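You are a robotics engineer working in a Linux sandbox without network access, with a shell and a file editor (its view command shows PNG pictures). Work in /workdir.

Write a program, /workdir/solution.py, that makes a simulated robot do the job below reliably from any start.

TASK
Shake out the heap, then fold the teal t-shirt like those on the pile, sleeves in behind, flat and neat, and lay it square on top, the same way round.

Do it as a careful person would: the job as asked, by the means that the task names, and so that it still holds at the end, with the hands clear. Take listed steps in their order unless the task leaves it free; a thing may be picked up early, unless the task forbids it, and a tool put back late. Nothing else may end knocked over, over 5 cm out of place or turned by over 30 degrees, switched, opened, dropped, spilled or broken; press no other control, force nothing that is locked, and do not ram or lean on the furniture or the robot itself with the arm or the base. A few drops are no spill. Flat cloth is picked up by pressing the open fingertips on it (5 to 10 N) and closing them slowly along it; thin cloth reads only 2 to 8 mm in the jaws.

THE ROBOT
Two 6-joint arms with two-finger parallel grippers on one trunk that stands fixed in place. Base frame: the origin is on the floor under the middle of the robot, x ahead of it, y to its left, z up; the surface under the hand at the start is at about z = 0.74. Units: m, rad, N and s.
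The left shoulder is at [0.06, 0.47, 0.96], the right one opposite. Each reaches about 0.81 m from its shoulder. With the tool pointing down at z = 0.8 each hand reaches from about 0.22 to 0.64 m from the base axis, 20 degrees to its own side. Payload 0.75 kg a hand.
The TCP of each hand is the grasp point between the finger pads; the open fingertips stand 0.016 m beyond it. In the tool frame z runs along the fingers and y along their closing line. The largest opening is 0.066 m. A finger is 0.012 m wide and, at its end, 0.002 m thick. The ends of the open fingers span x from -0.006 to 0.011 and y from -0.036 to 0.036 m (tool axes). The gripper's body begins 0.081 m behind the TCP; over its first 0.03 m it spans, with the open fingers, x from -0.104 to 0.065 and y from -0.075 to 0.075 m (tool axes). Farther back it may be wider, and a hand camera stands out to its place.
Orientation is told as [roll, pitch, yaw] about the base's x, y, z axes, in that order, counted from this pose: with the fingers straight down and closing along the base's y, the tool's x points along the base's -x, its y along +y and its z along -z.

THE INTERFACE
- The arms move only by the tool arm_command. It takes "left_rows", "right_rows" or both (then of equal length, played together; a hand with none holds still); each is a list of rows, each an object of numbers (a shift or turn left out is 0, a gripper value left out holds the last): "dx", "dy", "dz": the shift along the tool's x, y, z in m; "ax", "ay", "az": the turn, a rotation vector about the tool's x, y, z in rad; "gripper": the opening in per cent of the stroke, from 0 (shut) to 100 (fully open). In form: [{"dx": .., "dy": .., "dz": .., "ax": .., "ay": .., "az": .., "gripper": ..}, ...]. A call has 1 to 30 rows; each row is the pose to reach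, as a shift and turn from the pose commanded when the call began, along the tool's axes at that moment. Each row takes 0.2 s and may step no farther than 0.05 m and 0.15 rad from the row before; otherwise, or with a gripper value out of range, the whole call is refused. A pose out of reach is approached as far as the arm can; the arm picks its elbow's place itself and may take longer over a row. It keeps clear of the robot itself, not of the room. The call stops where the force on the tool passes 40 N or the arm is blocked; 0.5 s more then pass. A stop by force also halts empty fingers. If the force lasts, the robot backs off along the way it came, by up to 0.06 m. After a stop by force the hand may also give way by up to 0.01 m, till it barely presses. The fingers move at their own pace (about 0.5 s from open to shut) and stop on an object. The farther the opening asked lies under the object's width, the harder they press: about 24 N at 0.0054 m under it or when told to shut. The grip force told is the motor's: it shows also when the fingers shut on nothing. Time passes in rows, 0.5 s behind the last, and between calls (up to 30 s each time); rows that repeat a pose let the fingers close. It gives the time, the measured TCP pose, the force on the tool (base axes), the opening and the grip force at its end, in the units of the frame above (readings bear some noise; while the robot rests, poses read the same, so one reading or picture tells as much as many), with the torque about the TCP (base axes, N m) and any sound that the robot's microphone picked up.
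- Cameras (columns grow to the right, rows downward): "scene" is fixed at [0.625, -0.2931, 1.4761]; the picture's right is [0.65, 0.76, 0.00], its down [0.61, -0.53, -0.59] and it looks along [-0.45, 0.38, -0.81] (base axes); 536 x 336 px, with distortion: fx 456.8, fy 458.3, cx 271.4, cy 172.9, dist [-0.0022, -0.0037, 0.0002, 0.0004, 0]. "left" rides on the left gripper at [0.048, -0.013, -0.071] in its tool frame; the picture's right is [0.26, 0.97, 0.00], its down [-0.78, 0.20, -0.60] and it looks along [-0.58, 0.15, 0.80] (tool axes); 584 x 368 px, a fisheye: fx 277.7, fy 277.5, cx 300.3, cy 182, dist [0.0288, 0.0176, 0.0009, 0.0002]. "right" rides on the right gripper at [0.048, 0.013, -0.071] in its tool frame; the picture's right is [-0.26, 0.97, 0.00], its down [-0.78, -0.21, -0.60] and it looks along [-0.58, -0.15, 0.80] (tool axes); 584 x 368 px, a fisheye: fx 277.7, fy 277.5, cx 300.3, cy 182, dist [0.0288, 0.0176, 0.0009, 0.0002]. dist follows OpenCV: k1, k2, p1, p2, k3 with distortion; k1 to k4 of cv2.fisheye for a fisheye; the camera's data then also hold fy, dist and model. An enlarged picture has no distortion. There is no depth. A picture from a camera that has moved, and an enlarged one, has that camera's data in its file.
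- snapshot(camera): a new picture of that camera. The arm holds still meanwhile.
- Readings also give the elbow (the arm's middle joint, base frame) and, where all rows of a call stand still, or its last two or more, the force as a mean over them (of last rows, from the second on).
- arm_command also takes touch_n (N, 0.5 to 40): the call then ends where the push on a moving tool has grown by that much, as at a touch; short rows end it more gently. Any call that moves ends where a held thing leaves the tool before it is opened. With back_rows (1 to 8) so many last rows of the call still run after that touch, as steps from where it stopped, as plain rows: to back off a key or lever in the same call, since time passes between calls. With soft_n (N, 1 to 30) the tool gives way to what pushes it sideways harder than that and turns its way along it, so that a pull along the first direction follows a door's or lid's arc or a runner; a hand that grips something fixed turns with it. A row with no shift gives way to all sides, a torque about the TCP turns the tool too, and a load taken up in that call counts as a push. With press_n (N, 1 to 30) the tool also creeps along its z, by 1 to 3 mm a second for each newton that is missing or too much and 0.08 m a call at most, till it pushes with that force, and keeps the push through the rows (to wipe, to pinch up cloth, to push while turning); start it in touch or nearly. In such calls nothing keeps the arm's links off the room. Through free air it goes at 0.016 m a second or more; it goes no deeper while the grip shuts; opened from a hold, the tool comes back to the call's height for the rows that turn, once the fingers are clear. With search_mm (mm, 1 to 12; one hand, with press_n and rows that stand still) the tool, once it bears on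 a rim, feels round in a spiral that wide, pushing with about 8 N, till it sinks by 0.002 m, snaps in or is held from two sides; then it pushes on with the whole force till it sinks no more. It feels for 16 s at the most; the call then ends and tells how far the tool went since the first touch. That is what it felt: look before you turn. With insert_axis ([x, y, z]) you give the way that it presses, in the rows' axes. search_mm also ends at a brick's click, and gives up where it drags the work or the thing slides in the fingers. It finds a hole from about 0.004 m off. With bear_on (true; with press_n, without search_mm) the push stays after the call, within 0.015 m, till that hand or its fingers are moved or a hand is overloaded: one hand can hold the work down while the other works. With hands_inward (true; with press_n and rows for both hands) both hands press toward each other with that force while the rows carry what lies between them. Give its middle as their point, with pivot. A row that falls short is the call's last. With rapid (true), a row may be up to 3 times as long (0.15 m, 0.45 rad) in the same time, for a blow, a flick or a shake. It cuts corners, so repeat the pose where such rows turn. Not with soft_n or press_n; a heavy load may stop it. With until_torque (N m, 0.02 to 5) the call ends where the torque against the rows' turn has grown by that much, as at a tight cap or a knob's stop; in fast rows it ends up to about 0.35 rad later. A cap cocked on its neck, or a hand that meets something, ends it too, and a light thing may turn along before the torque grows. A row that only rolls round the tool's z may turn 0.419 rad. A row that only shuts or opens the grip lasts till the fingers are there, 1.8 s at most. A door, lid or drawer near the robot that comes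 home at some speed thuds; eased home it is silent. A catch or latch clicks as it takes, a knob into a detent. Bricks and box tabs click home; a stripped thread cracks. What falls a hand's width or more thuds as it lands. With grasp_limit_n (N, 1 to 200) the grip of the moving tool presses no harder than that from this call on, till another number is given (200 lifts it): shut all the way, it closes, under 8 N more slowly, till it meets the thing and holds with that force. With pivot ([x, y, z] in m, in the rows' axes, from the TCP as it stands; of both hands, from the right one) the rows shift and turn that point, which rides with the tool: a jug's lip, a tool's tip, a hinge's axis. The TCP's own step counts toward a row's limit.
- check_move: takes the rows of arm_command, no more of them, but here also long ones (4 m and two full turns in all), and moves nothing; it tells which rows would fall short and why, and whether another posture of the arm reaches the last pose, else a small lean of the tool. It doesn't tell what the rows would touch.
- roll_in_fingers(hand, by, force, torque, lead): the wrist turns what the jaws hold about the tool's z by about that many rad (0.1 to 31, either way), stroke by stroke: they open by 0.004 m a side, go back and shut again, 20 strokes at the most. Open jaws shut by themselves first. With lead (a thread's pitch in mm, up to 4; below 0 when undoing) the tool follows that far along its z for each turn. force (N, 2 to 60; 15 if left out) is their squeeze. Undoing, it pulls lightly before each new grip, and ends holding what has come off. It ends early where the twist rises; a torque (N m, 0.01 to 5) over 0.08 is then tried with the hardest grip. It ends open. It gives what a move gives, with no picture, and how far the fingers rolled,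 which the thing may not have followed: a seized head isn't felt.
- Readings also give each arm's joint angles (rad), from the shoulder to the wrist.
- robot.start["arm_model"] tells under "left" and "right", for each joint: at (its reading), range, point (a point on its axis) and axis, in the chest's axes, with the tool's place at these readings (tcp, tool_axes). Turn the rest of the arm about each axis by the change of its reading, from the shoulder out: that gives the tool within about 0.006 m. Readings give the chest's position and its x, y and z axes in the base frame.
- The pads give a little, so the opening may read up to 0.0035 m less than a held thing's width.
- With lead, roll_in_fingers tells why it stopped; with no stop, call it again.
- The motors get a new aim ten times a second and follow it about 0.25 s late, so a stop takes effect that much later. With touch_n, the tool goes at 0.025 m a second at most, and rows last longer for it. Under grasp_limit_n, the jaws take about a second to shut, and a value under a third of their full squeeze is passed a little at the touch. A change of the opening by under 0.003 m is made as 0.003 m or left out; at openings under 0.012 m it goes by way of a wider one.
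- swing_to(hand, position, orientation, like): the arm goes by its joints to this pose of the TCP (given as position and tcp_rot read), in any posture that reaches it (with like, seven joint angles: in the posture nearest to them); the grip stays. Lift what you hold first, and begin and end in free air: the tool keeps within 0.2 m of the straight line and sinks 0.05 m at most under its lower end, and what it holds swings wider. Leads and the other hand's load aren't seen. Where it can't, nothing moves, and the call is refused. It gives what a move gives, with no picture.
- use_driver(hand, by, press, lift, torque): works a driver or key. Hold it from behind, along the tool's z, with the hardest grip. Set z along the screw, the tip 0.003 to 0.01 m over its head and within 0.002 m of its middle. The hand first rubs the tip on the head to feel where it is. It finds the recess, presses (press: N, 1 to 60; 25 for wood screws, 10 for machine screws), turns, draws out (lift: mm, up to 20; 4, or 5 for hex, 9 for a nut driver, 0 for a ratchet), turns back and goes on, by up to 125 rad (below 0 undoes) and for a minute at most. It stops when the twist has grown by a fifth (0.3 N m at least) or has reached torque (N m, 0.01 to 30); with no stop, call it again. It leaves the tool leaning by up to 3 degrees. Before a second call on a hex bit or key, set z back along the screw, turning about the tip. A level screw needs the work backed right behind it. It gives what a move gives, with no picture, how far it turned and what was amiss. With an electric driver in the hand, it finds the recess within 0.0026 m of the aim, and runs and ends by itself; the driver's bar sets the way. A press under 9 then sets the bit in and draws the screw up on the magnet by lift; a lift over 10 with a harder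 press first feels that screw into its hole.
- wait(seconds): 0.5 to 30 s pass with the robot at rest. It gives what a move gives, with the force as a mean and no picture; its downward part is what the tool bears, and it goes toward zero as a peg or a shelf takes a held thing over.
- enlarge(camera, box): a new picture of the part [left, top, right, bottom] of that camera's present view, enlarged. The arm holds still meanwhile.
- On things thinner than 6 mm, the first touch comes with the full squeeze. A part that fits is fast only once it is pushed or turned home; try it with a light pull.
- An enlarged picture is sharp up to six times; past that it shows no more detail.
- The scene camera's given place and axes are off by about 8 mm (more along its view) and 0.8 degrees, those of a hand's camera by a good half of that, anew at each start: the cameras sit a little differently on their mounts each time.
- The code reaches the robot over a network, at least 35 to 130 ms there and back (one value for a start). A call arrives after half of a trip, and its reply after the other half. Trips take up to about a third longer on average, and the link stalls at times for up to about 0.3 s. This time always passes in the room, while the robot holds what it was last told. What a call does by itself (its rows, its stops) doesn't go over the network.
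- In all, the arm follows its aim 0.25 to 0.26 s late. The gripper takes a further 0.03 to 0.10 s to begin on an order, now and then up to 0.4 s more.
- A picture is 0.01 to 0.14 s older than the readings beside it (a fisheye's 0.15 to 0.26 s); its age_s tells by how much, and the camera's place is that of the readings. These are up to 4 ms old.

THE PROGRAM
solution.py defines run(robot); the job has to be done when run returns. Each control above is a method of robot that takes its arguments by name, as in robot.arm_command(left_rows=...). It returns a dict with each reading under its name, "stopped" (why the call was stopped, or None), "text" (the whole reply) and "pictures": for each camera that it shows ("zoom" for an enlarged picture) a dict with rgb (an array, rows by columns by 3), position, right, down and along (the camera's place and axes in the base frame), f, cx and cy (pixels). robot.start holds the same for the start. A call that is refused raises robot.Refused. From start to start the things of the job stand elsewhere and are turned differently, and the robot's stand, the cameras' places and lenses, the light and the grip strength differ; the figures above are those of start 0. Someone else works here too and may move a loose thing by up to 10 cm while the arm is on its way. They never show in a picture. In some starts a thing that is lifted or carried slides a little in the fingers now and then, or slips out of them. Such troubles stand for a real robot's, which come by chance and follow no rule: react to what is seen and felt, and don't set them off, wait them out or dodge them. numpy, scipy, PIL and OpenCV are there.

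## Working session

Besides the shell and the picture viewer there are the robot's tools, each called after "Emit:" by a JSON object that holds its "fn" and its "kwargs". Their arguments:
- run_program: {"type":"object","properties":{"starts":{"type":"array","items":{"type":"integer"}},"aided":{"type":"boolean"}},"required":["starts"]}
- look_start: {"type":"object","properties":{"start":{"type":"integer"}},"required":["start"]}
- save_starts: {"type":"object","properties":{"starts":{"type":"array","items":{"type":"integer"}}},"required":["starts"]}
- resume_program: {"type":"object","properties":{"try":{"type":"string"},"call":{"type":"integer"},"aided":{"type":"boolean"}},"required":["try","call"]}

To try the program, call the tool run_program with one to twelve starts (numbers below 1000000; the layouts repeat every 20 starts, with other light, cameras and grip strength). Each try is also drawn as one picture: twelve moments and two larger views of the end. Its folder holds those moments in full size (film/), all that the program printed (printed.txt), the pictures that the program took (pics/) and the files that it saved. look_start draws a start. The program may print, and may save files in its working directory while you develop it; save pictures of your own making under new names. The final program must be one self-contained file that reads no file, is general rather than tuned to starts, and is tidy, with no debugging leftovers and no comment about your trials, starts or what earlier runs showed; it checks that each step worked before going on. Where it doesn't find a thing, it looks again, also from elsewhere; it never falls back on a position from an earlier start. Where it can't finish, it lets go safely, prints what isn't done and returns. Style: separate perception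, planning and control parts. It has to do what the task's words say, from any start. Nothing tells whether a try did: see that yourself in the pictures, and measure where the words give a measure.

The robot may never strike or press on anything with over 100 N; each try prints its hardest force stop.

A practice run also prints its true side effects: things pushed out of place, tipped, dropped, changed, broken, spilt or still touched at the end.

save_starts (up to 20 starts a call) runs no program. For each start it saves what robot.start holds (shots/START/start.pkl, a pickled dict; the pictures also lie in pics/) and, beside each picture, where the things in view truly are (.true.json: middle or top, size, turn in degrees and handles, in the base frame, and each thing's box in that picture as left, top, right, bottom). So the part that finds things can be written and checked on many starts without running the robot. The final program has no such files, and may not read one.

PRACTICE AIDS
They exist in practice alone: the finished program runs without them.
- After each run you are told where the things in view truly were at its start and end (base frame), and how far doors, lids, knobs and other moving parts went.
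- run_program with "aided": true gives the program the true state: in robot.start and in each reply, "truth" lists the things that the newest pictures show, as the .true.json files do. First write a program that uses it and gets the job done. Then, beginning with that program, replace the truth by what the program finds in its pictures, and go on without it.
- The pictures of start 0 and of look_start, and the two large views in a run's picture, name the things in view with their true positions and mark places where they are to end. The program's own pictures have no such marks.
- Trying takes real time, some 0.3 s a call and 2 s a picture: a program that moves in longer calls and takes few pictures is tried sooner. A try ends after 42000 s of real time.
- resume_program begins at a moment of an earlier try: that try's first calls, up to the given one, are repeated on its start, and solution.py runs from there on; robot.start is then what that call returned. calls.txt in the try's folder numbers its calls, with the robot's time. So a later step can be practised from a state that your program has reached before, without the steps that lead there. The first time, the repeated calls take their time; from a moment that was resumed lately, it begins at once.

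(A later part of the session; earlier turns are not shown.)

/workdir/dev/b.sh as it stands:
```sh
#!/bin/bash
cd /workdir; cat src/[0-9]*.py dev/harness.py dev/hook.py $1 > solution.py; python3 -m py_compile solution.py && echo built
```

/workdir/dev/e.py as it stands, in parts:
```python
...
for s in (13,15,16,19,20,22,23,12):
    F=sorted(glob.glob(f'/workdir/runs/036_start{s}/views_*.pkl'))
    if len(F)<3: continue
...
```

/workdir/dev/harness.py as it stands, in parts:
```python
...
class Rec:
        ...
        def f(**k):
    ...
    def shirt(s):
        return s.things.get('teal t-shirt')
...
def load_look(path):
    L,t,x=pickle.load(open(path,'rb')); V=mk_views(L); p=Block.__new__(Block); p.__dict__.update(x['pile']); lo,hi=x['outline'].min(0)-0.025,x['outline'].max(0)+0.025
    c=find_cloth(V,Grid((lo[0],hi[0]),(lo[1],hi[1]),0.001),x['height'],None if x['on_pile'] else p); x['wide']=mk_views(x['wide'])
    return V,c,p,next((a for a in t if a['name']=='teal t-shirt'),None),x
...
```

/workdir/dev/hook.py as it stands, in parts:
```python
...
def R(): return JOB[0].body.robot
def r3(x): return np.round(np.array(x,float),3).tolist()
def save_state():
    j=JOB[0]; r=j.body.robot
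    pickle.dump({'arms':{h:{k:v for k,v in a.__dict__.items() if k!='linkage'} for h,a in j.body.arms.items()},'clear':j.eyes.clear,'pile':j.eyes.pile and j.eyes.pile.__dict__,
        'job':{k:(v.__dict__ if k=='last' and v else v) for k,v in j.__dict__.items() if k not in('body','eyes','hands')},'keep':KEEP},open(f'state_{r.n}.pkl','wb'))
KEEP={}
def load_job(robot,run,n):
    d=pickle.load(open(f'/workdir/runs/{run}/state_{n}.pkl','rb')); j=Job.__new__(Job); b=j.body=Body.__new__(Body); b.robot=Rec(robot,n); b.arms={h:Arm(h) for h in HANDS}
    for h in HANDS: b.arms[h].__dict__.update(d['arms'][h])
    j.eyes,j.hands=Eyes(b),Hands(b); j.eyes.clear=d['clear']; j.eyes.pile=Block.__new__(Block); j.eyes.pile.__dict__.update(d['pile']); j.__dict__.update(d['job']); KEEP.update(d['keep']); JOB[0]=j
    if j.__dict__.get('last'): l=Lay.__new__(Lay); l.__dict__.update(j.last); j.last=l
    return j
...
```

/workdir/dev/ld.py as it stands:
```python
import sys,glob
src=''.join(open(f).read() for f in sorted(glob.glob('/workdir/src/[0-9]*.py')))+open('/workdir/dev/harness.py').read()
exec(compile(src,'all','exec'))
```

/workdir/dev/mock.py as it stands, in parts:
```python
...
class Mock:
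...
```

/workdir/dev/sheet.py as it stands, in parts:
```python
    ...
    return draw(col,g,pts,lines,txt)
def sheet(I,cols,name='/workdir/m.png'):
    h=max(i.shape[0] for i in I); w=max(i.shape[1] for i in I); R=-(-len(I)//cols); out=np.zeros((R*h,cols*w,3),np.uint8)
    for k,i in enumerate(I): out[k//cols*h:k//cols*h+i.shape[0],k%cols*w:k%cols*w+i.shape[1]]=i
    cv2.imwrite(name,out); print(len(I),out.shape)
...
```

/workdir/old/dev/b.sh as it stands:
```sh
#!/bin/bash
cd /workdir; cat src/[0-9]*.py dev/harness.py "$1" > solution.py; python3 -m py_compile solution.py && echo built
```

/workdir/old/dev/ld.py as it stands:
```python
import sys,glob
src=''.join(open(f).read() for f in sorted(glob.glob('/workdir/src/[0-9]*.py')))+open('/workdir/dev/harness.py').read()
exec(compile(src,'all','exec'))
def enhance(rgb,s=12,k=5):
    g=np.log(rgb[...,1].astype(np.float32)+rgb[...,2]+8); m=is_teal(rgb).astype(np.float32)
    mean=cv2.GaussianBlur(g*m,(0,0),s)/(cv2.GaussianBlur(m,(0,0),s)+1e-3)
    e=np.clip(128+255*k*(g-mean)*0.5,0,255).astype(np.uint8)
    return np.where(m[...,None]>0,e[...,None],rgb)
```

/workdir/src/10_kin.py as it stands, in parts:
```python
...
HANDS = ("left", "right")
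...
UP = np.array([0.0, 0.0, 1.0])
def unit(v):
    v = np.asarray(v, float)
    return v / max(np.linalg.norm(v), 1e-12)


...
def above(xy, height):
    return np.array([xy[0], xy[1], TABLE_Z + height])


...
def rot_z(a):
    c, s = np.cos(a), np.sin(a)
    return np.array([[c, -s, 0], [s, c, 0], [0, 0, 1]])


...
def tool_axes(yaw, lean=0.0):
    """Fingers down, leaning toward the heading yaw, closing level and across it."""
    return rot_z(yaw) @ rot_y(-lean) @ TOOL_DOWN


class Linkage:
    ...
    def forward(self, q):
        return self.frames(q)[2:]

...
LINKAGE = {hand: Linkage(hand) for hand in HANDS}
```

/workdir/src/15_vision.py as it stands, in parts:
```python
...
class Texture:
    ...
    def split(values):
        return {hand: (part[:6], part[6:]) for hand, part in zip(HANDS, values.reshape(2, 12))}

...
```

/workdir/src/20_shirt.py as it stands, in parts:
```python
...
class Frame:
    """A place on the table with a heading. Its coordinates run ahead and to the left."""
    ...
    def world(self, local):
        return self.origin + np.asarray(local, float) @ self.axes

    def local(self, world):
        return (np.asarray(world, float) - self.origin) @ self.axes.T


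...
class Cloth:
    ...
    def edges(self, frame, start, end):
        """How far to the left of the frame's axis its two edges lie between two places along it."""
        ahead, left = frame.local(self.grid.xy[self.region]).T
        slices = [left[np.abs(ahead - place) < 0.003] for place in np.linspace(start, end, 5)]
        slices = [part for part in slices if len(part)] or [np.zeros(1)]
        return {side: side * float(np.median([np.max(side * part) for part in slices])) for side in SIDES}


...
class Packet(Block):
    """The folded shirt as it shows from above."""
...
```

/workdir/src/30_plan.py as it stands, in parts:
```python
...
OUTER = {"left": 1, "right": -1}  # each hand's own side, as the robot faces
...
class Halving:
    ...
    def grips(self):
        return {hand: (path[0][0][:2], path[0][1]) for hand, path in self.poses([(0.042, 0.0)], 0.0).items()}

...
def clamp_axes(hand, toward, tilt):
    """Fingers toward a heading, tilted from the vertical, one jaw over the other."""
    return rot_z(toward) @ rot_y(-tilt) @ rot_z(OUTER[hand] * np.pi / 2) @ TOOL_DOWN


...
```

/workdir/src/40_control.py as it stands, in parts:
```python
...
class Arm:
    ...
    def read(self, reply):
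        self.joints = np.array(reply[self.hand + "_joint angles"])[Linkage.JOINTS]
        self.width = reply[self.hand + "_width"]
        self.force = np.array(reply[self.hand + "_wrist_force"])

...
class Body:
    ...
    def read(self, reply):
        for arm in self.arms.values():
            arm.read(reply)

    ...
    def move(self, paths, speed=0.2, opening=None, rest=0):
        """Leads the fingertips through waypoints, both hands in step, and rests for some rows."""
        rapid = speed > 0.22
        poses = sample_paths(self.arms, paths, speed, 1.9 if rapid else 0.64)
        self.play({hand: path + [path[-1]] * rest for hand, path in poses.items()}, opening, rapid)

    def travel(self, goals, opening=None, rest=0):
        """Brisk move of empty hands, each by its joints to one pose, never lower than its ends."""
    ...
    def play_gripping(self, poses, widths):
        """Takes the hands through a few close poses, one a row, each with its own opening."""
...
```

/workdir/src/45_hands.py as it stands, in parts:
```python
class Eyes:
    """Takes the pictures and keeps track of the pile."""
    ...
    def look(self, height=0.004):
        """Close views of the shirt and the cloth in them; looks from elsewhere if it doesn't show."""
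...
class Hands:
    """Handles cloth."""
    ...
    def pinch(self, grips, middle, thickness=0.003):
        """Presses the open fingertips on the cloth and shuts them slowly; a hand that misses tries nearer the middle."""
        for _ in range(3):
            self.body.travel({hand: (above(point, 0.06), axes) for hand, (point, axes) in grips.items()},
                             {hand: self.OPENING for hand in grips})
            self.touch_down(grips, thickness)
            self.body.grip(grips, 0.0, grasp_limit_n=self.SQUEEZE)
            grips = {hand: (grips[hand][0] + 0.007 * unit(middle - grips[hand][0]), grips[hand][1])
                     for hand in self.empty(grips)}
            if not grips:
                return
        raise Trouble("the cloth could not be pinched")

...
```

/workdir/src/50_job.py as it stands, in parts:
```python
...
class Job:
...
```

```bash
cd /workdir && cat > dev/e43.py <<'E'
import glob
def shot(tag,hands=HANDS):
    r=R()
    o=r.enlarge(camera='scene',box=P.get('box',[60,60,440,336])); cv2.imwrite(f'x_{r.n}_{tag}_s.png',o['pictures']['zoom']['rgb'][...,::-1])
    for h in hands: cv2.imwrite(f'x_{r.n}_{tag}_{h[0]}.png',r.snapshot(camera=h)['pictures'][h]['rgb'][...,::-1])
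    t=r.shirt(); F=KEEP['F']
    loc=lambda q:r3([*F.local(q[:2]),q[2]-0.74])
    r.note(tag,t.get('top_z'),'corners',[loc(q) for q in t.get('corners')],'own',[loc(q) for q in t.get('own_corners')],'neck',loc(t.get('neck')),[(x['centre'],x.get('yaw')) for k,x in r.things.items() if k.startswith('folded')])
def run(robot):
    exec(open('/workdir/dev/p43.py').read(),globals())
    j=load_job(robot,*SRC); r=R(); V,cl,p,t,x=load_look(f'/workdir/runs/{SRC[0]}/views_{SRC[1]}.pkl'); r.note('P',P)
    experiment(j,j.body,cl)
    r.note('END',r.clock,[(x['centre'],x.get('yaw')) for x in r.things.values()])
E
cat > dev/p43.py <<'E'
SRC=('036_start22',240)
P=dict()
def experiment(j,b,cl):
    pk=Packet(cl,np.array([1,0.])); KEEP['F']=pk
    a=pk.length/2-0.042; e=cl.edges(pk,a-0.02,a); half={h:abs(e[OUTER[h]])-0.014 for h in HANDS}; span=sum(half.values())/2+0.008
    def pose(F,h,ahead,z,lat=None,lean=0.5): return above(F.world([ahead,OUTER[h]*(lat or span)]),z),tool_axes(F.angle-OUTER[h]*(np.pi/2-0.25),lean)
    def go(F,keys,speed=0.15,rest=1,**k): b.move({h:[pose(F,h,*key) for key in keys] for h in HANDS},speed,rest=rest,**k)
    j.hands.pinch({h:(pose(pk,h,a,0,half[h])[0][:2],pose(pk,h,a,0)[1]) for h in HANDS},pk.origin,0.014)
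    go(pk,[(a-0.005,0.03),(a-0.06,0.15),(-0.08,0.24),(0.0,0.43)],0.2,rest=2); shot('b')
    T=KEEP['F']=Frame((0.5,-0.06),0.0); L=0.375
    go(T,[(0.05,L+0.05)],0.15,rest=2)
    go(T,[(0.05,L+0.0),(0.0,L-0.06),(-0.115,0.2)],0.15,rest=1); shot('c')
    go(T,[(-0.11,0.185),(-0.02,0.13),(0.045,0.06),(0.07,0.03)],0.15); shot('d',[])
    b.move({h:[pose(T,h,*k) for k in ((0.073,0.028),(0.095,0.026),(0.1,0.09))] for h in HANDS},0.08,{h:0.025 for h in HANDS})
    Packet(j.eyes.look(0.02)[1],np.array([1,0.])); shot('z',[])
E
cat > dev/dry.py <<'E'
# dry run of an experiment on the kinematic mock
exec(open('/workdir/dev/mock.py').read().split('def poly_cloth')[0])
KEEP={}; r3=lambda x:np.round(np.array(x,float),3).tolist()
exec(open('/workdir/dev/p43.py').read())
class N:
    def note(s,*a): print(*a)
def shot(t,*a): print('shot',t,round(m.t,1),len(m.bad),m.bad[:3]); m.bad.clear()
m=Mock(); R=lambda:N()
V,cl,p,t,x=load_look(f'/workdir/runs/{SRC[0]}/views_{SRC[1]}.pkl')
j=Job(m); j.eyes.pile=p; j.eyes.look=lambda *a:(V,cl); j.eyes.overlook=lambda *a:j.body.travel({h:LINKAGE[h].forward(Eyes.OVERLOOK[h]) for h in HANDS}); j.eyes.close_up=lambda *a:(V,cl)
experiment(j,j.body,cl); shot('end')
E
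cat > dev/xs.py <<'E'
# usage: xs.py run : sheet of an experiment's pictures
import cv2,glob,sys,numpy as np
d='/workdir/runs/'+sys.argv[1]
def fit(f,w=480,h=330):
    im=cv2.imread(f); k=min(w/im.shape[1],h/im.shape[0]); im=cv2.resize(im,None,fx=k,fy=k,interpolation=cv2.INTER_AREA); im=(255*(im/255.)**0.7).astype(np.uint8)
    t=np.zeros((h,w,3),np.uint8); t[:im.shape[0],:im.shape[1]]=im; cv2.putText(t,f.split('/')[-1][:-4],(5,20),0,0.6,(0,0,255),2); return t
F=sorted(glob.glob(d+'/x_*.png'),key=lambda f:int(f.split('/')[-1].split('_')[1]))
if len(sys.argv)>2: F=[f for f in F if f[-5] in sys.argv[2]]
I=[fit(f) for f in F]+[fit(f) for f in sorted(glob.glob(d+'/pics/*_zoom.png'),key=lambda f:int(f.split('/')[-1].split('_')[0]))][-3:-1]
while len(I)%3: I.append(I[0]*0)
cv2.imwrite('/workdir/m.png',np.vstack([np.hstack(I[i:i+3]) for i in range(0,len(I),3)]))
E
dev/b.sh dev/e43.py && python3 dev/dry.py | cut -c1-400
```

```text
built
shot b 9.6 0 []
shot c 13.8 0 []
shot d 16.4 0 []
shot z 18.2 0 []
shot end 18.2 0 []
```

Emit:
{"fn": "resume_program", "kwargs": {"try": "036_start22", "call": 240, "aided": true}}

```text
start 22: the program crashed; ended at 369 s after 11 calls; force stops 0; side effects: paint tee is still touched; picture: runs/043_start22/film.png
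truly, at the start (base frame, m): teal t-shirt middle [0.455, -0.054, 0.771], its own corners (two of the hem, then the upper outer ends) [[0.464, -0.014, 0.741], [0.483, -0.064, 0.742], [0.467, -0.174, 0.741], [0.399, -0.017, 0.741]], the middle of its top edge [0.455, -0.078, 0.783], 20% lying open; folded teal t-shirt middle [0.479, 0.263, 0.771], turned -107.0 degrees; folded teal t-shirt middle [0.489, 0.264, 0.75], turned -109.0 degrees
truly, at the end (base frame, m): teal t-shirt middle [0.562, -0.041, 0.753], its own corners (two of the hem, then the upper outer ends) [[0.585, 0.013, 0.749], [0.601, -0.054, 0.756], [0.592, -0.089, 0.749], [0.584, 0.011, 0.752]], the middle of its top edge [0.685, -0.007, 0.751], 34% lying open; folded teal t-shirt middle [0.489, 0.264, 0.75], turned -109.0 degrees; folded teal t-shirt middle [0.479, 0.263, 0.771], turned -107.0 degrees
Traceback (most recent call last):
  File "solution.py", line 1835, in run
    experiment(j,j.body,cl)
    ~~~~~~~~~~^^^^^^^^^^^^^
  File "<string>", line 8, in experiment
  File "solution.py", line 1773, in g
    o=f(self,*a,**k)
  File "solution.py", line 1444, in pinch
    raise Trouble("the cloth could not be pinched")
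<run_path>.Trouble: the cloth could not be pinched
```

```bash
cd /workdir && cut -c1-230 runs/043_start22/log.txt; grep -B8 -A3 'pinched' runs/036_start22/log.txt | tail -14 | cut -c1-230
```

```text
  # P {}
  # PACKET [0.561, -0.039, 8.695, 0.235, 0.197] fill 0.983 out 0.017 print 0.001 overhang 0.321
241 arm_command t=349.2 real=2 rapid=True | l n=8 [0.6185, 0.0634, 0.827] F=[-4.5, 3.7, 0.1] w=0.0324 | r n=8 [0.6455, -0.1318, 0.8252] F=[-5.0, -2.8, 0.5] w=0.0331 
242 arm_command t=350.3 real=4  | l n=2 [0.6237, 0.0634, 0.7708] F=[1.1, 0.0, 1.6] w=0.0324 | r n=2 [0.6493, -0.1288, 0.7684] F=[0.2, 0.1, 0.9] w=0.0331 
243 arm_command t=351.2 real=9  | l n=1 [0.6266, 0.0626, 0.7672] F=[1.8, -1.4, 7.7] w=0.0324 | r n=1 [0.6526, -0.127, 0.7666] F=[1.1, 0.2, 9.3] w=0.0331 
244 arm_command t=356.8 real=58 grasp_limit_n=25 | l n=1 [0.6244, 0.0595, 0.7656] F=[2.1, -0.9, 6.1] w=0.0027 | r n=1 [0.6498, -0.1251, 0.763] F=[-3.3, -0.8, 5.4] w=0.0 
245 arm_command t=358.2 real=13 rapid=True | r n=1 [0.6404, -0.123, 0.8111] F=[-2.6, -1.1, -0.4] w=0.0331 
246 arm_command t=359.1 real=8  | r n=2 [0.644, -0.1228, 0.7682] F=[0.7, 0.3, 1.2] w=0.0331 
247 arm_command t=359.9 real=9  | r n=1 [0.6476, -0.1212, 0.7666] F=[1.6, 0.1, 10.0] w=0.0328 
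248 arm_command t=365.5 real=47 grasp_limit_n=25 | r n=1 [0.6446, -0.1198, 0.763] F=[1.7, 0.5, 5.1] w=0.0 
249 arm_command t=366.4 real=9 rapid=True | r n=1 [0.6417, -0.1159, 0.8226] F=[-3.4, -0.4, 0.9] w=0.0331 
250 arm_command t=367.4 real=9  | r n=2 [0.6423, -0.1182, 0.7741] F=[2.5, 0.0, 7.3] w=0.0331 
251 arm_command t=369.1 real=18 grasp_limit_n=25 | r n=1 [0.6379, -0.118, 0.7651] F=[0.6, -0.7, 1.4] w=0.0 
213 arm_command t=308.1 real=1 rapid=True | l n=5 [0.3916, 0.2991, 0.974] F=[2.5, -1.7, 1.0] w=0.025 
--
224 arm_command t=323.1 real=22 rapid=True | l n=1 [0.3097, 0.0273, 0.8233] F=[-0.8, -0.9, -2.3] w=0.0331 
225 arm_command t=324.1 real=16  | l n=2 [0.3117, 0.0273, 0.772] F=[-1.5, 1.0, 0.7] w=0.0331 
226 arm_command t=324.9 real=13  | l n=1 [0.3149, 0.0229, 0.7685] F=[-2.2, 3.2, 7.2] w=0.0328 
227 arm_command t=330.5 real=84 grasp_limit_n=25 | l n=1 [0.3186, 0.0223, 0.7691] F=[-0.3, -0.3, 4.5] w=0.0 
228 arm_command t=331.8 real=19 rapid=True | l n=1 [0.3196, 0.0247, 0.8221] F=[0.1, -1.5, -0.9] w=0.0331 
229 arm_command t=332.7 real=14  | l n=2 [0.3219, 0.0241, 0.7697] F=[-1.5, 0.9, 2.2] w=0.0331 
230 arm_command t=333.5 real=10  | l n=1 [0.324, 0.0213, 0.7688] F=[-1.5, 2.3, 7.9] w=0.0328 
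231 arm_command t=335.3 real=25 grasp_limit_n=25 | l n=1 [0.3263, 0.0193, 0.7691] F=[-0.4, 1.2, 5.6] w=0.002 
  # pinched [([0.323, 0.009, 0.747], [-0.4, 1.2, 5.6], 0.002), ([0.33, -0.148, 0.747], [-0.5, -1.8, 8.2], 0.0031)]
232 arm_command t=337.5 real=26  | l n=8 [0.3131, 0.0399, 0.9631] F=[-0.6, 0.0, -2.3] w=0.002 | r n=8 [0.3351, -0.1688, 0.9566] F=[-0.8, 0.6, -1.6] w=0.0031 
233 arm_command t=340.7 real=46  | l n=13 [0.6051, 0.0737, 0.8054] F=[1.9, -0.7, 0.6] w=0.002 | r n=13 [0.6277, -0.1392, 0.7985] F=[0.4, 0.3, 0.8] w=0.0031 
234 arm_command t=342.6 real=24  | l n=6 [0.6356, 0.0806, 0.8575] F=[2.0, -1.6, -1.2] w=0.025 | r n=6 [0.6557, -0.1401, 0.8487] F=[5.0, 2.6, -1.3] w=0.025 
```

```bash
cd /workdir && for s in 12 13 15 16 19 20 22 23; do echo "== $s"; awk '/HALVE/{f=1} f&&/grasp_limit/{print} f&&/pinched/{exit}' runs/036_start$s/log.txt | sed 's/\[[^]]*\] F/F/g' | cut -c1-200; done; echo; cat runs/036_start*/log.txt | grep grasp_limit | python3 -c "
import sys,re,collections
C=collections.Counter()
for l in sys.stdin:
    for w in re.findall(r'w=([0-9.]+)',l): C[min(int(float(w)*1000),9)]+=1
print(sorted(C.items()))"
```

```text
== 12
231 arm_command t=321.4 real=34 grasp_limit_n=25 | l n=1 F=[-0.5, 1.0, 5.7] w=0.0023 | r n=1 F=[0.3, -1.1, 7.6] w=0.0033 
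== 13
285 arm_command t=457.0 real=54 grasp_limit_n=25 | l n=1 F=[-0.1, 1.3, 5.6] w=0.0045 | r n=1 F=[-0.1, -1.8, 5.4] w=0.0064 
== 15
212 arm_command t=297.4 real=29 grasp_limit_n=25 | l n=1 F=[0.5, 1.6, 6.7] w=0.0018 | r n=1 F=[1.0, -1.2, 7.3] w=0.0022 
== 16
229 arm_command t=319.7 real=37 grasp_limit_n=25 | l n=1 F=[1.3, 1.3, 5.9] w=0.0027 | r n=1 F=[-1.0, 0.3, 2.3] w=0.0027 
== 19
235 arm_command t=336.3 real=26 grasp_limit_n=25 | l n=1 F=[-0.6, -0.1, 7.6] w=0.0018 | r n=1 F=[0.0, -0.7, 5.2] w=0.0028 
== 20
209 arm_command t=303.8 real=97 grasp_limit_n=25 | l n=1 F=[0.5, 0.4, 5.7] w=0.0022 | r n=1 F=[0.3, 0.0, 8.3] w=0.005 
== 22
223 arm_command t=321.8 real=94 grasp_limit_n=25 | l n=1 F=[-0.3, 0.1, 4.8] w=0.0 | r n=1 F=[0.0, -0.9, 9.2] w=0.0031 
227 arm_command t=330.5 real=84 grasp_limit_n=25 | l n=1 F=[-0.3, -0.3, 4.5] w=0.0 
231 arm_command t=335.3 real=25 grasp_limit_n=25 | l n=1 F=[-0.4, 1.2, 5.6] w=0.002 
== 23
207 arm_command t=288.3 real=30 grasp_limit_n=25 | l n=1 F=[0.1, 1.9, 6.6] w=0.0023 | r n=1 F=[-0.4, -0.3, 7.5] w=0.0032 

[(0, 7), (1, 10), (2, 116), (3, 70), (4, 26), (5, 6), (6, 10), (7, 2)]
```

```bash
cd /workdir && python3 - <<'E'
s=open('src/45_hands.py').read()
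s=s.replace('''        """Presses the open fingertips on the cloth and shuts them slowly; a hand that misses tries nearer the middle."""
        for _ in range(3):
            self.body.travel({hand: (above(point, 0.06), axes) for hand, (point, axes) in grips.items()},
                             {hand: self.OPENING for hand in grips})''','''        """Presses the open fingertips on the cloth and shuts them slowly; a hand that misses tries again, wider."""
        for wider in (0.0, 0.01, 0.017):
            self.body.travel({hand: (above(point, 0.06), axes) for hand, (point, axes) in grips.items()},
                             {hand: self.OPENING + wider for hand in grips})''').replace("grips[hand][0] + 0.007 * unit(middle","grips[hand][0] + 0.005 * unit(middle")
open('src/45_hands.py','w').write(s)
s=open('dev/p43.py').read()
s=s.replace("    j.hands.pinch(","    Hands.OPENING=0.044; j.hands.pinch(").replace("a=pk.length/2-0.042","a=pk.length/2-0.048")
open('dev/p43.py','w').write(s)
E
dev/b.sh dev/e43.py
```

```text
built
```

Emit:
{"fn": "resume_program", "kwargs": {"try": "036_start22", "call": 240, "aided": true}}

```text
start 22: the program crashed; ended at 370 s after 11 calls; force stops 0; side effects: paint tee is still touched; picture: runs/044_start22/film.png
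truly, at the start (base frame, m): teal t-shirt middle [0.455, -0.054, 0.771], its own corners (two of the hem, then the upper outer ends) [[0.464, -0.014, 0.741], [0.483, -0.064, 0.742], [0.467, -0.174, 0.741], [0.399, -0.017, 0.741]], the middle of its top edge [0.455, -0.078, 0.783], 20% lying open; folded teal t-shirt middle [0.479, 0.263, 0.771], turned -107.0 degrees; folded teal t-shirt middle [0.489, 0.264, 0.75], turned -109.0 degrees
truly, at the end (base frame, m): teal t-shirt middle [0.575, -0.045, 0.753], its own corners (two of the hem, then the upper outer ends) [[0.592, 0.012, 0.75], [0.619, -0.054, 0.757], [0.612, -0.089, 0.748], [0.591, 0.011, 0.754]], the middle of its top edge [0.69, 0.005, 0.747], 33% lying open; folded teal t-shirt middle [0.479, 0.263, 0.771], turned -107.0 degrees; folded teal t-shirt middle [0.489, 0.264, 0.75], turned -109.0 degrees
Traceback (most recent call last):
  File "solution.py", line 1835, in run
    experiment(j,j.body,cl)
    ~~~~~~~~~~^^^^^^^^^^^^^
  File "<string>", line 8, in experiment
  File "solution.py", line 1773, in g
    o=f(self,*a,**k)
  File "solution.py", line 1444, in pinch
    raise Trouble("the cloth could not be pinched")
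<run_path>.Trouble: the cloth could not be pinched
```

```bash
cd /workdir && cut -c1-230 runs/044_start22/log.txt; ls runs/044_start22/film; python3 -c "
import cv2,glob
f=sorted(glob.glob('runs/044_start22/film/*'))
im=cv2.imread('runs/044_start22/film.png'); print(im.shape); h=im.shape[0]; cv2.imwrite('m.png',im[int(h*0.55):])"
```

```text
  # P {}
  # PACKET [0.561, -0.039, 8.695, 0.235, 0.197] fill 0.983 out 0.017 print 0.001 overhang 0.321
241 arm_command t=349.5 real=1 rapid=True | l n=8 [0.6144, 0.0638, 0.8279] F=[-1.7, 2.2, 0.5] w=0.0445 | r n=8 [0.6415, -0.1319, 0.8261] F=[-4.8, -2.7, 1.0] w=0.0441 
242 arm_command t=350.5 real=3  | l n=2 [0.6172, 0.0642, 0.7707] F=[1.7, -0.5, 3.0] w=0.0445 | r n=2 [0.6434, -0.1289, 0.7691] F=[0.2, 0.1, 1.4] w=0.0441 
243 arm_command t=351.8 real=12  | l n=1 [0.621, 0.0619, 0.7688] F=[2.9, -1.4, 7.4] w=0.0433 | r n=1 [0.6472, -0.1264, 0.7679] F=[-0.8, -0.7, 8.6] w=0.0441 
244 arm_command t=353.8 real=17 grasp_limit_n=25 | l n=1 [0.6172, 0.0579, 0.7665] F=[3.3, -1.1, 6.1] w=0.0035 | r n=1 [0.6435, -0.1235, 0.7631] F=[-0.4, 0.3, 6.3] w=0.0 
245 arm_command t=354.7 real=7 rapid=True | r n=1 [0.6388, -0.1258, 0.812] F=[-1.1, -0.8, -1.7] w=0.0542 
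246 arm_command t=355.7 real=8  | r n=2 [0.6404, -0.1225, 0.7703] F=[0.6, 0.2, 3.0] w=0.0542 
247 arm_command t=356.5 real=8  | r n=1 [0.6438, -0.1209, 0.7689] F=[0.8, 0.5, 10.8] w=0.0542 
248 arm_command t=362.0 real=53 grasp_limit_n=25 | r n=1 [0.6396, -0.1177, 0.7636] F=[-1.5, 0.2, 9.0] w=0.0 
249 arm_command t=363.1 real=11 rapid=True | r n=1 [0.6396, -0.115, 0.8289] F=[-4.3, -1.9, 1.1] w=0.0608 
250 arm_command t=364.1 real=10  | r n=2 [0.6398, -0.1196, 0.7752] F=[1.0, 0.9, 9.2] w=0.0608 
251 arm_command t=369.7 real=57 grasp_limit_n=25 | r n=1 [0.6359, -0.1191, 0.7654] F=[0.7, 1.6, 1.1] w=0.0 
00_347s.png
01_347s.png
02_347s.png
03_370s.png
04_370s.png
05_370s.png
06_370s.png
07_370s.png
08_370s.png
09_370s.png
10_370s.png
11_370s.png
(1000, 1280, 3)
```

View /workdir/m.png

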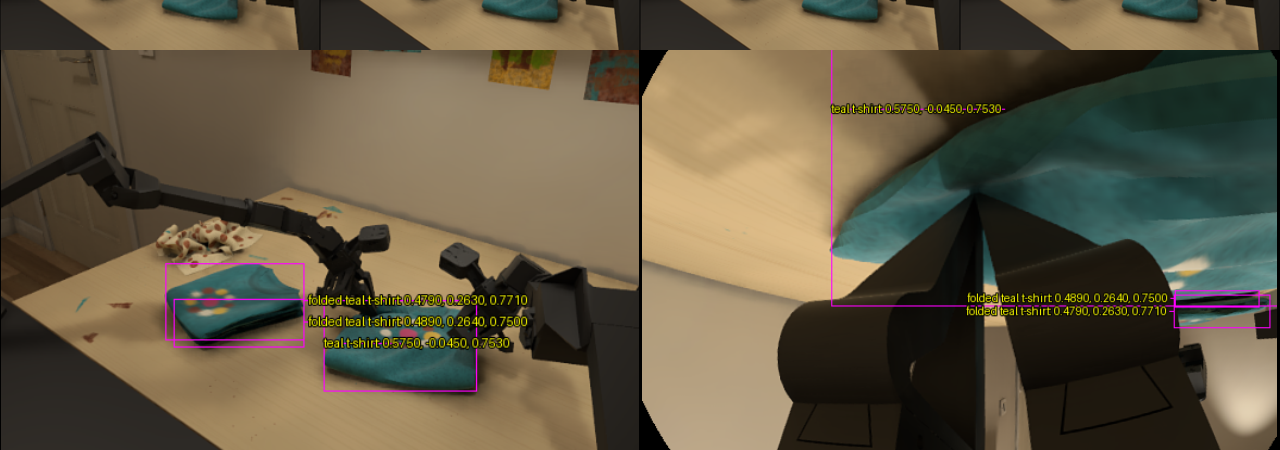

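```bash
cd /workdir && cat > dev/p43.py <<'E'
SRC=('036_start22',240)
P=dict()
def experiment(j,b,cl):
    pk=Packet(cl,np.array([1,0.])); KEEP['F']=pk
    a=pk.length/2-0.048; e=cl.edges(pk,a-0.02,a); half={h:abs(e[OUTER[h]]) for h in HANDS}; span=sum(half.values())/2-0.014
    tilt=0.55
    def axes(F,h,roll=0): return clamp_axes(h,F.angle-OUTER[h]*1.45,tilt)@rot_z(OUTER[h]*roll)
    def jaws(h,inside,z,w): return above(pk.world([a,OUTER[h]*(half[h]-inside-w/2*np.cos(tilt))]),z+w/2*np.sin(tilt)),axes(pk,h)
    def pose(F,h,ahead,z,roll=0): return above(F.world([ahead,OUTER[h]*span]),z),axes(F,h,roll)
    def go(F,keys,speed=0.15,rest=1,**k): b.move({h:[pose(F,h,*key) for key in keys] for h in HANDS},speed,rest=rest,**k)
    w=0.045
    b.travel({h:jaws(h,-0.012,0.07,w) for h in HANDS},{h:w for h in HANDS})
    b.move({h:[jaws(h,-0.012,-0.002,w)] for h in HANDS},0.1)
    W=[0.036,0.028,0.02,0.012,0.0]
    b.play_gripping({h:[jaws(h,0.02-(max(v,0.006)-0.006)*np.cos(tilt),-0.002,max(v,0.008)) for v in W] for h in HANDS},W); shot('a')
    go(pk,[(a-0.005,0.03,0.2),(a-0.06,0.15,0.6),(-0.08,0.24,0.7),(0.0,0.43,0.7)],0.2,rest=2); shot('b')
    T=KEEP['F']=Frame((0.5,-0.06),0.0); L=0.37
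    go(T,[(0.05,L+0.05,0.7)],0.15,rest=2)
    go(T,[(0.05,L+0.0,0.7),(0.0,L-0.06,0.7),(-0.115,0.2,0.7)],0.15,rest=1); shot('c',[])
    go(T,[(-0.11,0.185,0.7),(-0.02,0.13,0.6),(0.045,0.06,0.4),(0.067,0.022,0.2)],0.15); shot('d',[])
    out={}
    for h in HANDS:
        tip,ax=b.arms[h].goal; back=-unit(ax[:,2]*[1,1,0]); out[h]=[(tip+back*run+UP*rise,ax) for run,rise in ((0,0.002),(0.002,0.003),(0.03,0.01),(0.06,0.07))]
    b.move(out,0.08,{h:0.03 for h in HANDS})
    Packet(j.eyes.look(0.02)[1],np.array([1,0.])); shot('z',[])
E
python3 dev/dry.py | cut -c1-400
```

```text
shot a 5.2 10 [('', 'left', 'reach', array([0.62 , 0.055, 0.771]), array([0.52, 1.34, 0.29, 0.42, 1.09, 0.69]), np.float64(0.0)), ('', 'right', 'reach', array([ 0.62 , -0.121,  0.77 ]), array([0.4 , 1.34, 0.3 , 0.53, 1.3 , 0.28]), np.float64(0.0)), ('', 'left', 'reach', array([0.617, 0.05 , 0.769]), array([0.53, 1.34, 0.29, 0.42, 1.09, 0.69]), np.float64(0.0))]
shot b 9.6 2 [('', 'left', 'reach', array([0.626, 0.035, 0.774]), array([0.55, 1.29, 0.41, 0.44, 0.93, 0.66]), np.float64(0.0)), ('', 'right', 'reach', array([ 0.637, -0.095,  0.764]), array([0.43, 1.36, 0.3 , 0.53, 1.14, 0.27]), np.float64(0.0))]
shot c 13.8 0 []
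shot d 16.4 0 []
shot z 18.4 0 []
shot end 18.4 0 []
```

```bash
cd /workdir && sed -i 's/tilt=0.55/tilt=0.7/; s/OUTER\[h\]\*1.45,tilt/OUTER[h]*1.15-0.1,tilt/; s/return above(pk.world(\[a,OUTER\[h\]\*(half\[h\]-inside-w\/2\*np.cos(tilt))\])/return above(pk.world([a+0.4*(inside-0.02+w\/2*np.cos(tilt)),OUTER[h]*(half[h]-inside-w\/2*np.cos(tilt))])/' dev/p43.py && python3 dev/dry.py | cut -c1-400
```

```text
shot a 5.2 0 []
shot b 9.0 0 []
shot c 13.2 0 []
shot d 15.8 0 []
shot z 17.8 0 []
shot end 17.8 0 []
```

Emit:
{"fn": "resume_program", "kwargs": {"try": "036_start22", "call": 240, "aided": true}}

```text
start 22: the program crashed; ended at 368 s after 21 calls; force stops 0; side effects: none; picture: runs/045_start22/film.png
truly, at the start (base frame, m): teal t-shirt middle [0.455, -0.054, 0.771], its own corners (two of the hem, then the upper outer ends) [[0.464, -0.014, 0.741], [0.483, -0.064, 0.742], [0.467, -0.174, 0.741], [0.399, -0.017, 0.741]], the middle of its top edge [0.455, -0.078, 0.783], 20% lying open; folded teal t-shirt middle [0.479, 0.263, 0.771], turned -107.0 degrees; folded teal t-shirt middle [0.489, 0.264, 0.75], turned -109.0 degrees
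truly, at the end (base frame, m): teal t-shirt middle [0.47, -0.046, 0.752], its own corners (two of the hem, then the upper outer ends) [[0.511, 0.114, 0.742], [0.516, -0.154, 0.742], [0.466, -0.135, 0.745], [0.443, 0.023, 0.753]], the middle of its top edge [0.61, -0.051, 0.745], 43% lying open
Traceback (most recent call last):
  File "solution.py", line 1835, in run
    experiment(j,j.body,cl)
    ~~~~~~~~~~^^^^^^^^^^^^^
  File "<string>", line 25, in experiment
  File "solution.py", line 1398, in look
    views, cloth = self.close_up(views, rough.outline, height, self.pile)
                   ~~~~~~~~~~~~~^^^^^^^^^^^^^^^^^^^^^^^^^^^^^^^^^^^^^^^^^
  File "solution.py", line 1774, in g
    if after: after(self,o,*a,**k)
              ~~~~~^^^^^^^^^^^^^^^
  File "solution.py", line 1794, in _closeup
    save_state()
    ~~~~~~~~~~^^
  File "solution.py", line 1781, in save_state
    pickle.dump({'arms':{h:{k:v for k,v in a.__dict__.items() if k!='linkage'} for h,a in j.body.arms.items()},'clear':j.eyes.clear,'pile':j.eyes.pile and j.eyes.pile.__dict__,
    ~~~~~~~~~~~^^^^^^^^^^^^^^^^^^^^^^^^^^^^^^^^^^^^^^^^^^^^^^^^^^^^^^^^^^^^^^^^^^^^^^^^^^^^^^^^^^^^^^^^^^^^^^^^^^^^^^^^^^^^^^^^^^^^^^^^^^^^^^^^^^^^^^^^^^^^^^^^^^^^^^^^^^^^^^^^^
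_pickle.PicklingError: Can't pickle <class '<run_path>.Frame'>: import of module '<run_path>' failed
```

```bash
cd /workdir && sed -i "s/'keep':KEEP}/'keep':{k:v for k,v in KEEP.items() if k!='F'}}/" dev/hook.py; dev/b.sh dev/e43.py; grep -v 'snapshot\|enlarge' runs/045_start22/log.txt | cut -c1-330; sed -i 's/\[-3:-1\]/[-(2+("_z_" in "".join(F))):][:2]/' dev/xs.py; python3 dev/xs.py 045_start22
```

```text
built
  # P {}
  # PACKET [0.561, -0.039, 8.695, 0.235, 0.197] fill 0.983 out 0.017 print 0.001 overhang 0.321
241 arm_command t=349.1 real=2 rapid=True | l n=8 [0.6062, 0.0752, 0.8504] F=[0.1, 1.1, 0.4] w=0.0456 | r n=8 [0.6361, -0.142, 0.8513] F=[-2.5, -1.6, 0.6] w=0.0449 
242 arm_command t=350.5 real=6  | l n=4 [0.6102, 0.0728, 0.7811] F=[-3.3, 2.1, 1.7] w=0.0456 | r n=4 [0.6407, -0.14, 0.7758] F=[-4.7, -1.6, 0.6] w=0.0449 
243 arm_command t=352.1 real=24  | l n=5 [0.6233, 0.0585, 0.7707] F=[-5.0, 2.1, 1.1] w=0.0031 | r n=5 [0.6453, -0.1207, 0.7636] F=[-5.3, -2.2, 1.8] w=0.0027 
  # a 0.778 corners [[-0.113, 0.113, 0.019], [-0.103, -0.114, 0.016], [0.099, -0.091, 0.016], [0.112, 0.074, 0.015]] own [[0.026, 0.047, 0.009], [0.025, -0.025, 0.015], [0.004, -0.057, 0.009], [0.025, 0.045, 0.013]] neck [0.114, -0.0, 0.011] [([0.479, 0.263, 0.771], -107.0), ([0.489, 0.264, 0.75], -109.0)]
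247 arm_command t=356.2 real=66  | l n=16 [0.5403, 0.0599, 1.1822] F=[0.4, -0.4, -1.4] w=0.0031 | r n=16 [0.5643, -0.1378, 1.1816] F=[2.3, 0.6, -0.2] w=0.0023 
  # b 1.19 corners [[-0.085, 0.127, 0.089], [-0.03, -0.11, 0.064], [0.029, -0.089, 0.297], [-0.035, 0.14, 0.088]] own [[-0.047, 0.144, 0.079], [-0.02, -0.109, 0.063], [0.021, -0.063, 0.304], [0.015, 0.074, 0.292]] neck [0.044, 0.007, 0.397] [([0.479, 0.263, 0.771], -107.0), ([0.489, 0.264, 0.75], -109.0)]
251 arm_command t=357.8 real=16  | l n=4 [0.5417, 0.0429, 1.1802] F=[-2.2, 1.2, -1.2] w=0.0031 | r n=4 [0.5421, -0.1571, 1.1751] F=[2.6, 0.4, 0.3] w=0.0023 
252 arm_command t=360.6 real=35  | l n=11 [0.3823, 0.0371, 0.9577] F=[2.5, -2.1, -0.3] w=0.0031 | r n=11 [0.3795, -0.1564, 0.95] F=[1.3, 1.6, -0.1] w=0.0023 
  # c 0.954 corners [[-0.153, 0.141, 0.05], [-0.136, -0.133, 0.032], [0.014, -0.099, 0.01], [0.01, 0.173, 0.003]] own [[0.01, 0.173, 0.003], [0.007, -0.1, 0.003], [-0.104, -0.07, 0.066], [-0.117, 0.08, 0.065]] neck [-0.081, 0.011, 0.154] [([0.479, 0.263, 0.771], -107.0), ([0.489, 0.264, 0.75], -109.0)]
254 arm_command t=363.2 real=39  | l n=10 [0.5713, 0.0365, 0.7935] F=[-4.9, 2.2, 0.7] w=0.0031 | r n=10 [0.5659, -0.1582, 0.7833] F=[-2.5, -1.1, 1.2] w=0.0023 
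  # d 0.786 corners [[-0.127, 0.139, 0.026], [-0.119, -0.136, 0.007], [0.093, -0.094, 0.024], [0.016, 0.171, 0.011]] own [[0.011, 0.174, 0.002], [0.016, -0.094, 0.001], [-0.033, -0.074, 0.006], [-0.056, 0.083, 0.013]] neck [0.109, 0.009, 0.003] [([0.479, 0.263, 0.771], -107.0), ([0.489, 0.264, 0.75], -109.0)]
256 arm_command t=365.4 real=19  | l n=7 [0.5471, 0.0924, 0.8556] F=[3.3, -2.4, -0.4] w=0.03 | r n=7 [0.5341, -0.2109, 0.8482] F=[2.9, 0.6, -1.2] w=0.0304 
257 arm_command t=367.8 real=3 rapid=True | l n=9 [0.2726, 0.2085, 1.4079] F=[0.0, 0.6, -2.6] w=0.0659 | r n=9 [0.2481, -0.2097, 1.3863] F=[0.7, -0.9, -1.3] w=0.0659 
  # LOOK 261 area 0.0575 pile [0.485, 0.264, -17.059, 0.21, 0.172, 0.032] truth [0.43, 0.783, [0.61, -0.051, 0.745]] [([0.479, 0.263], -107.0), ([0.489, 0.264], -109.0)] rss 171
```

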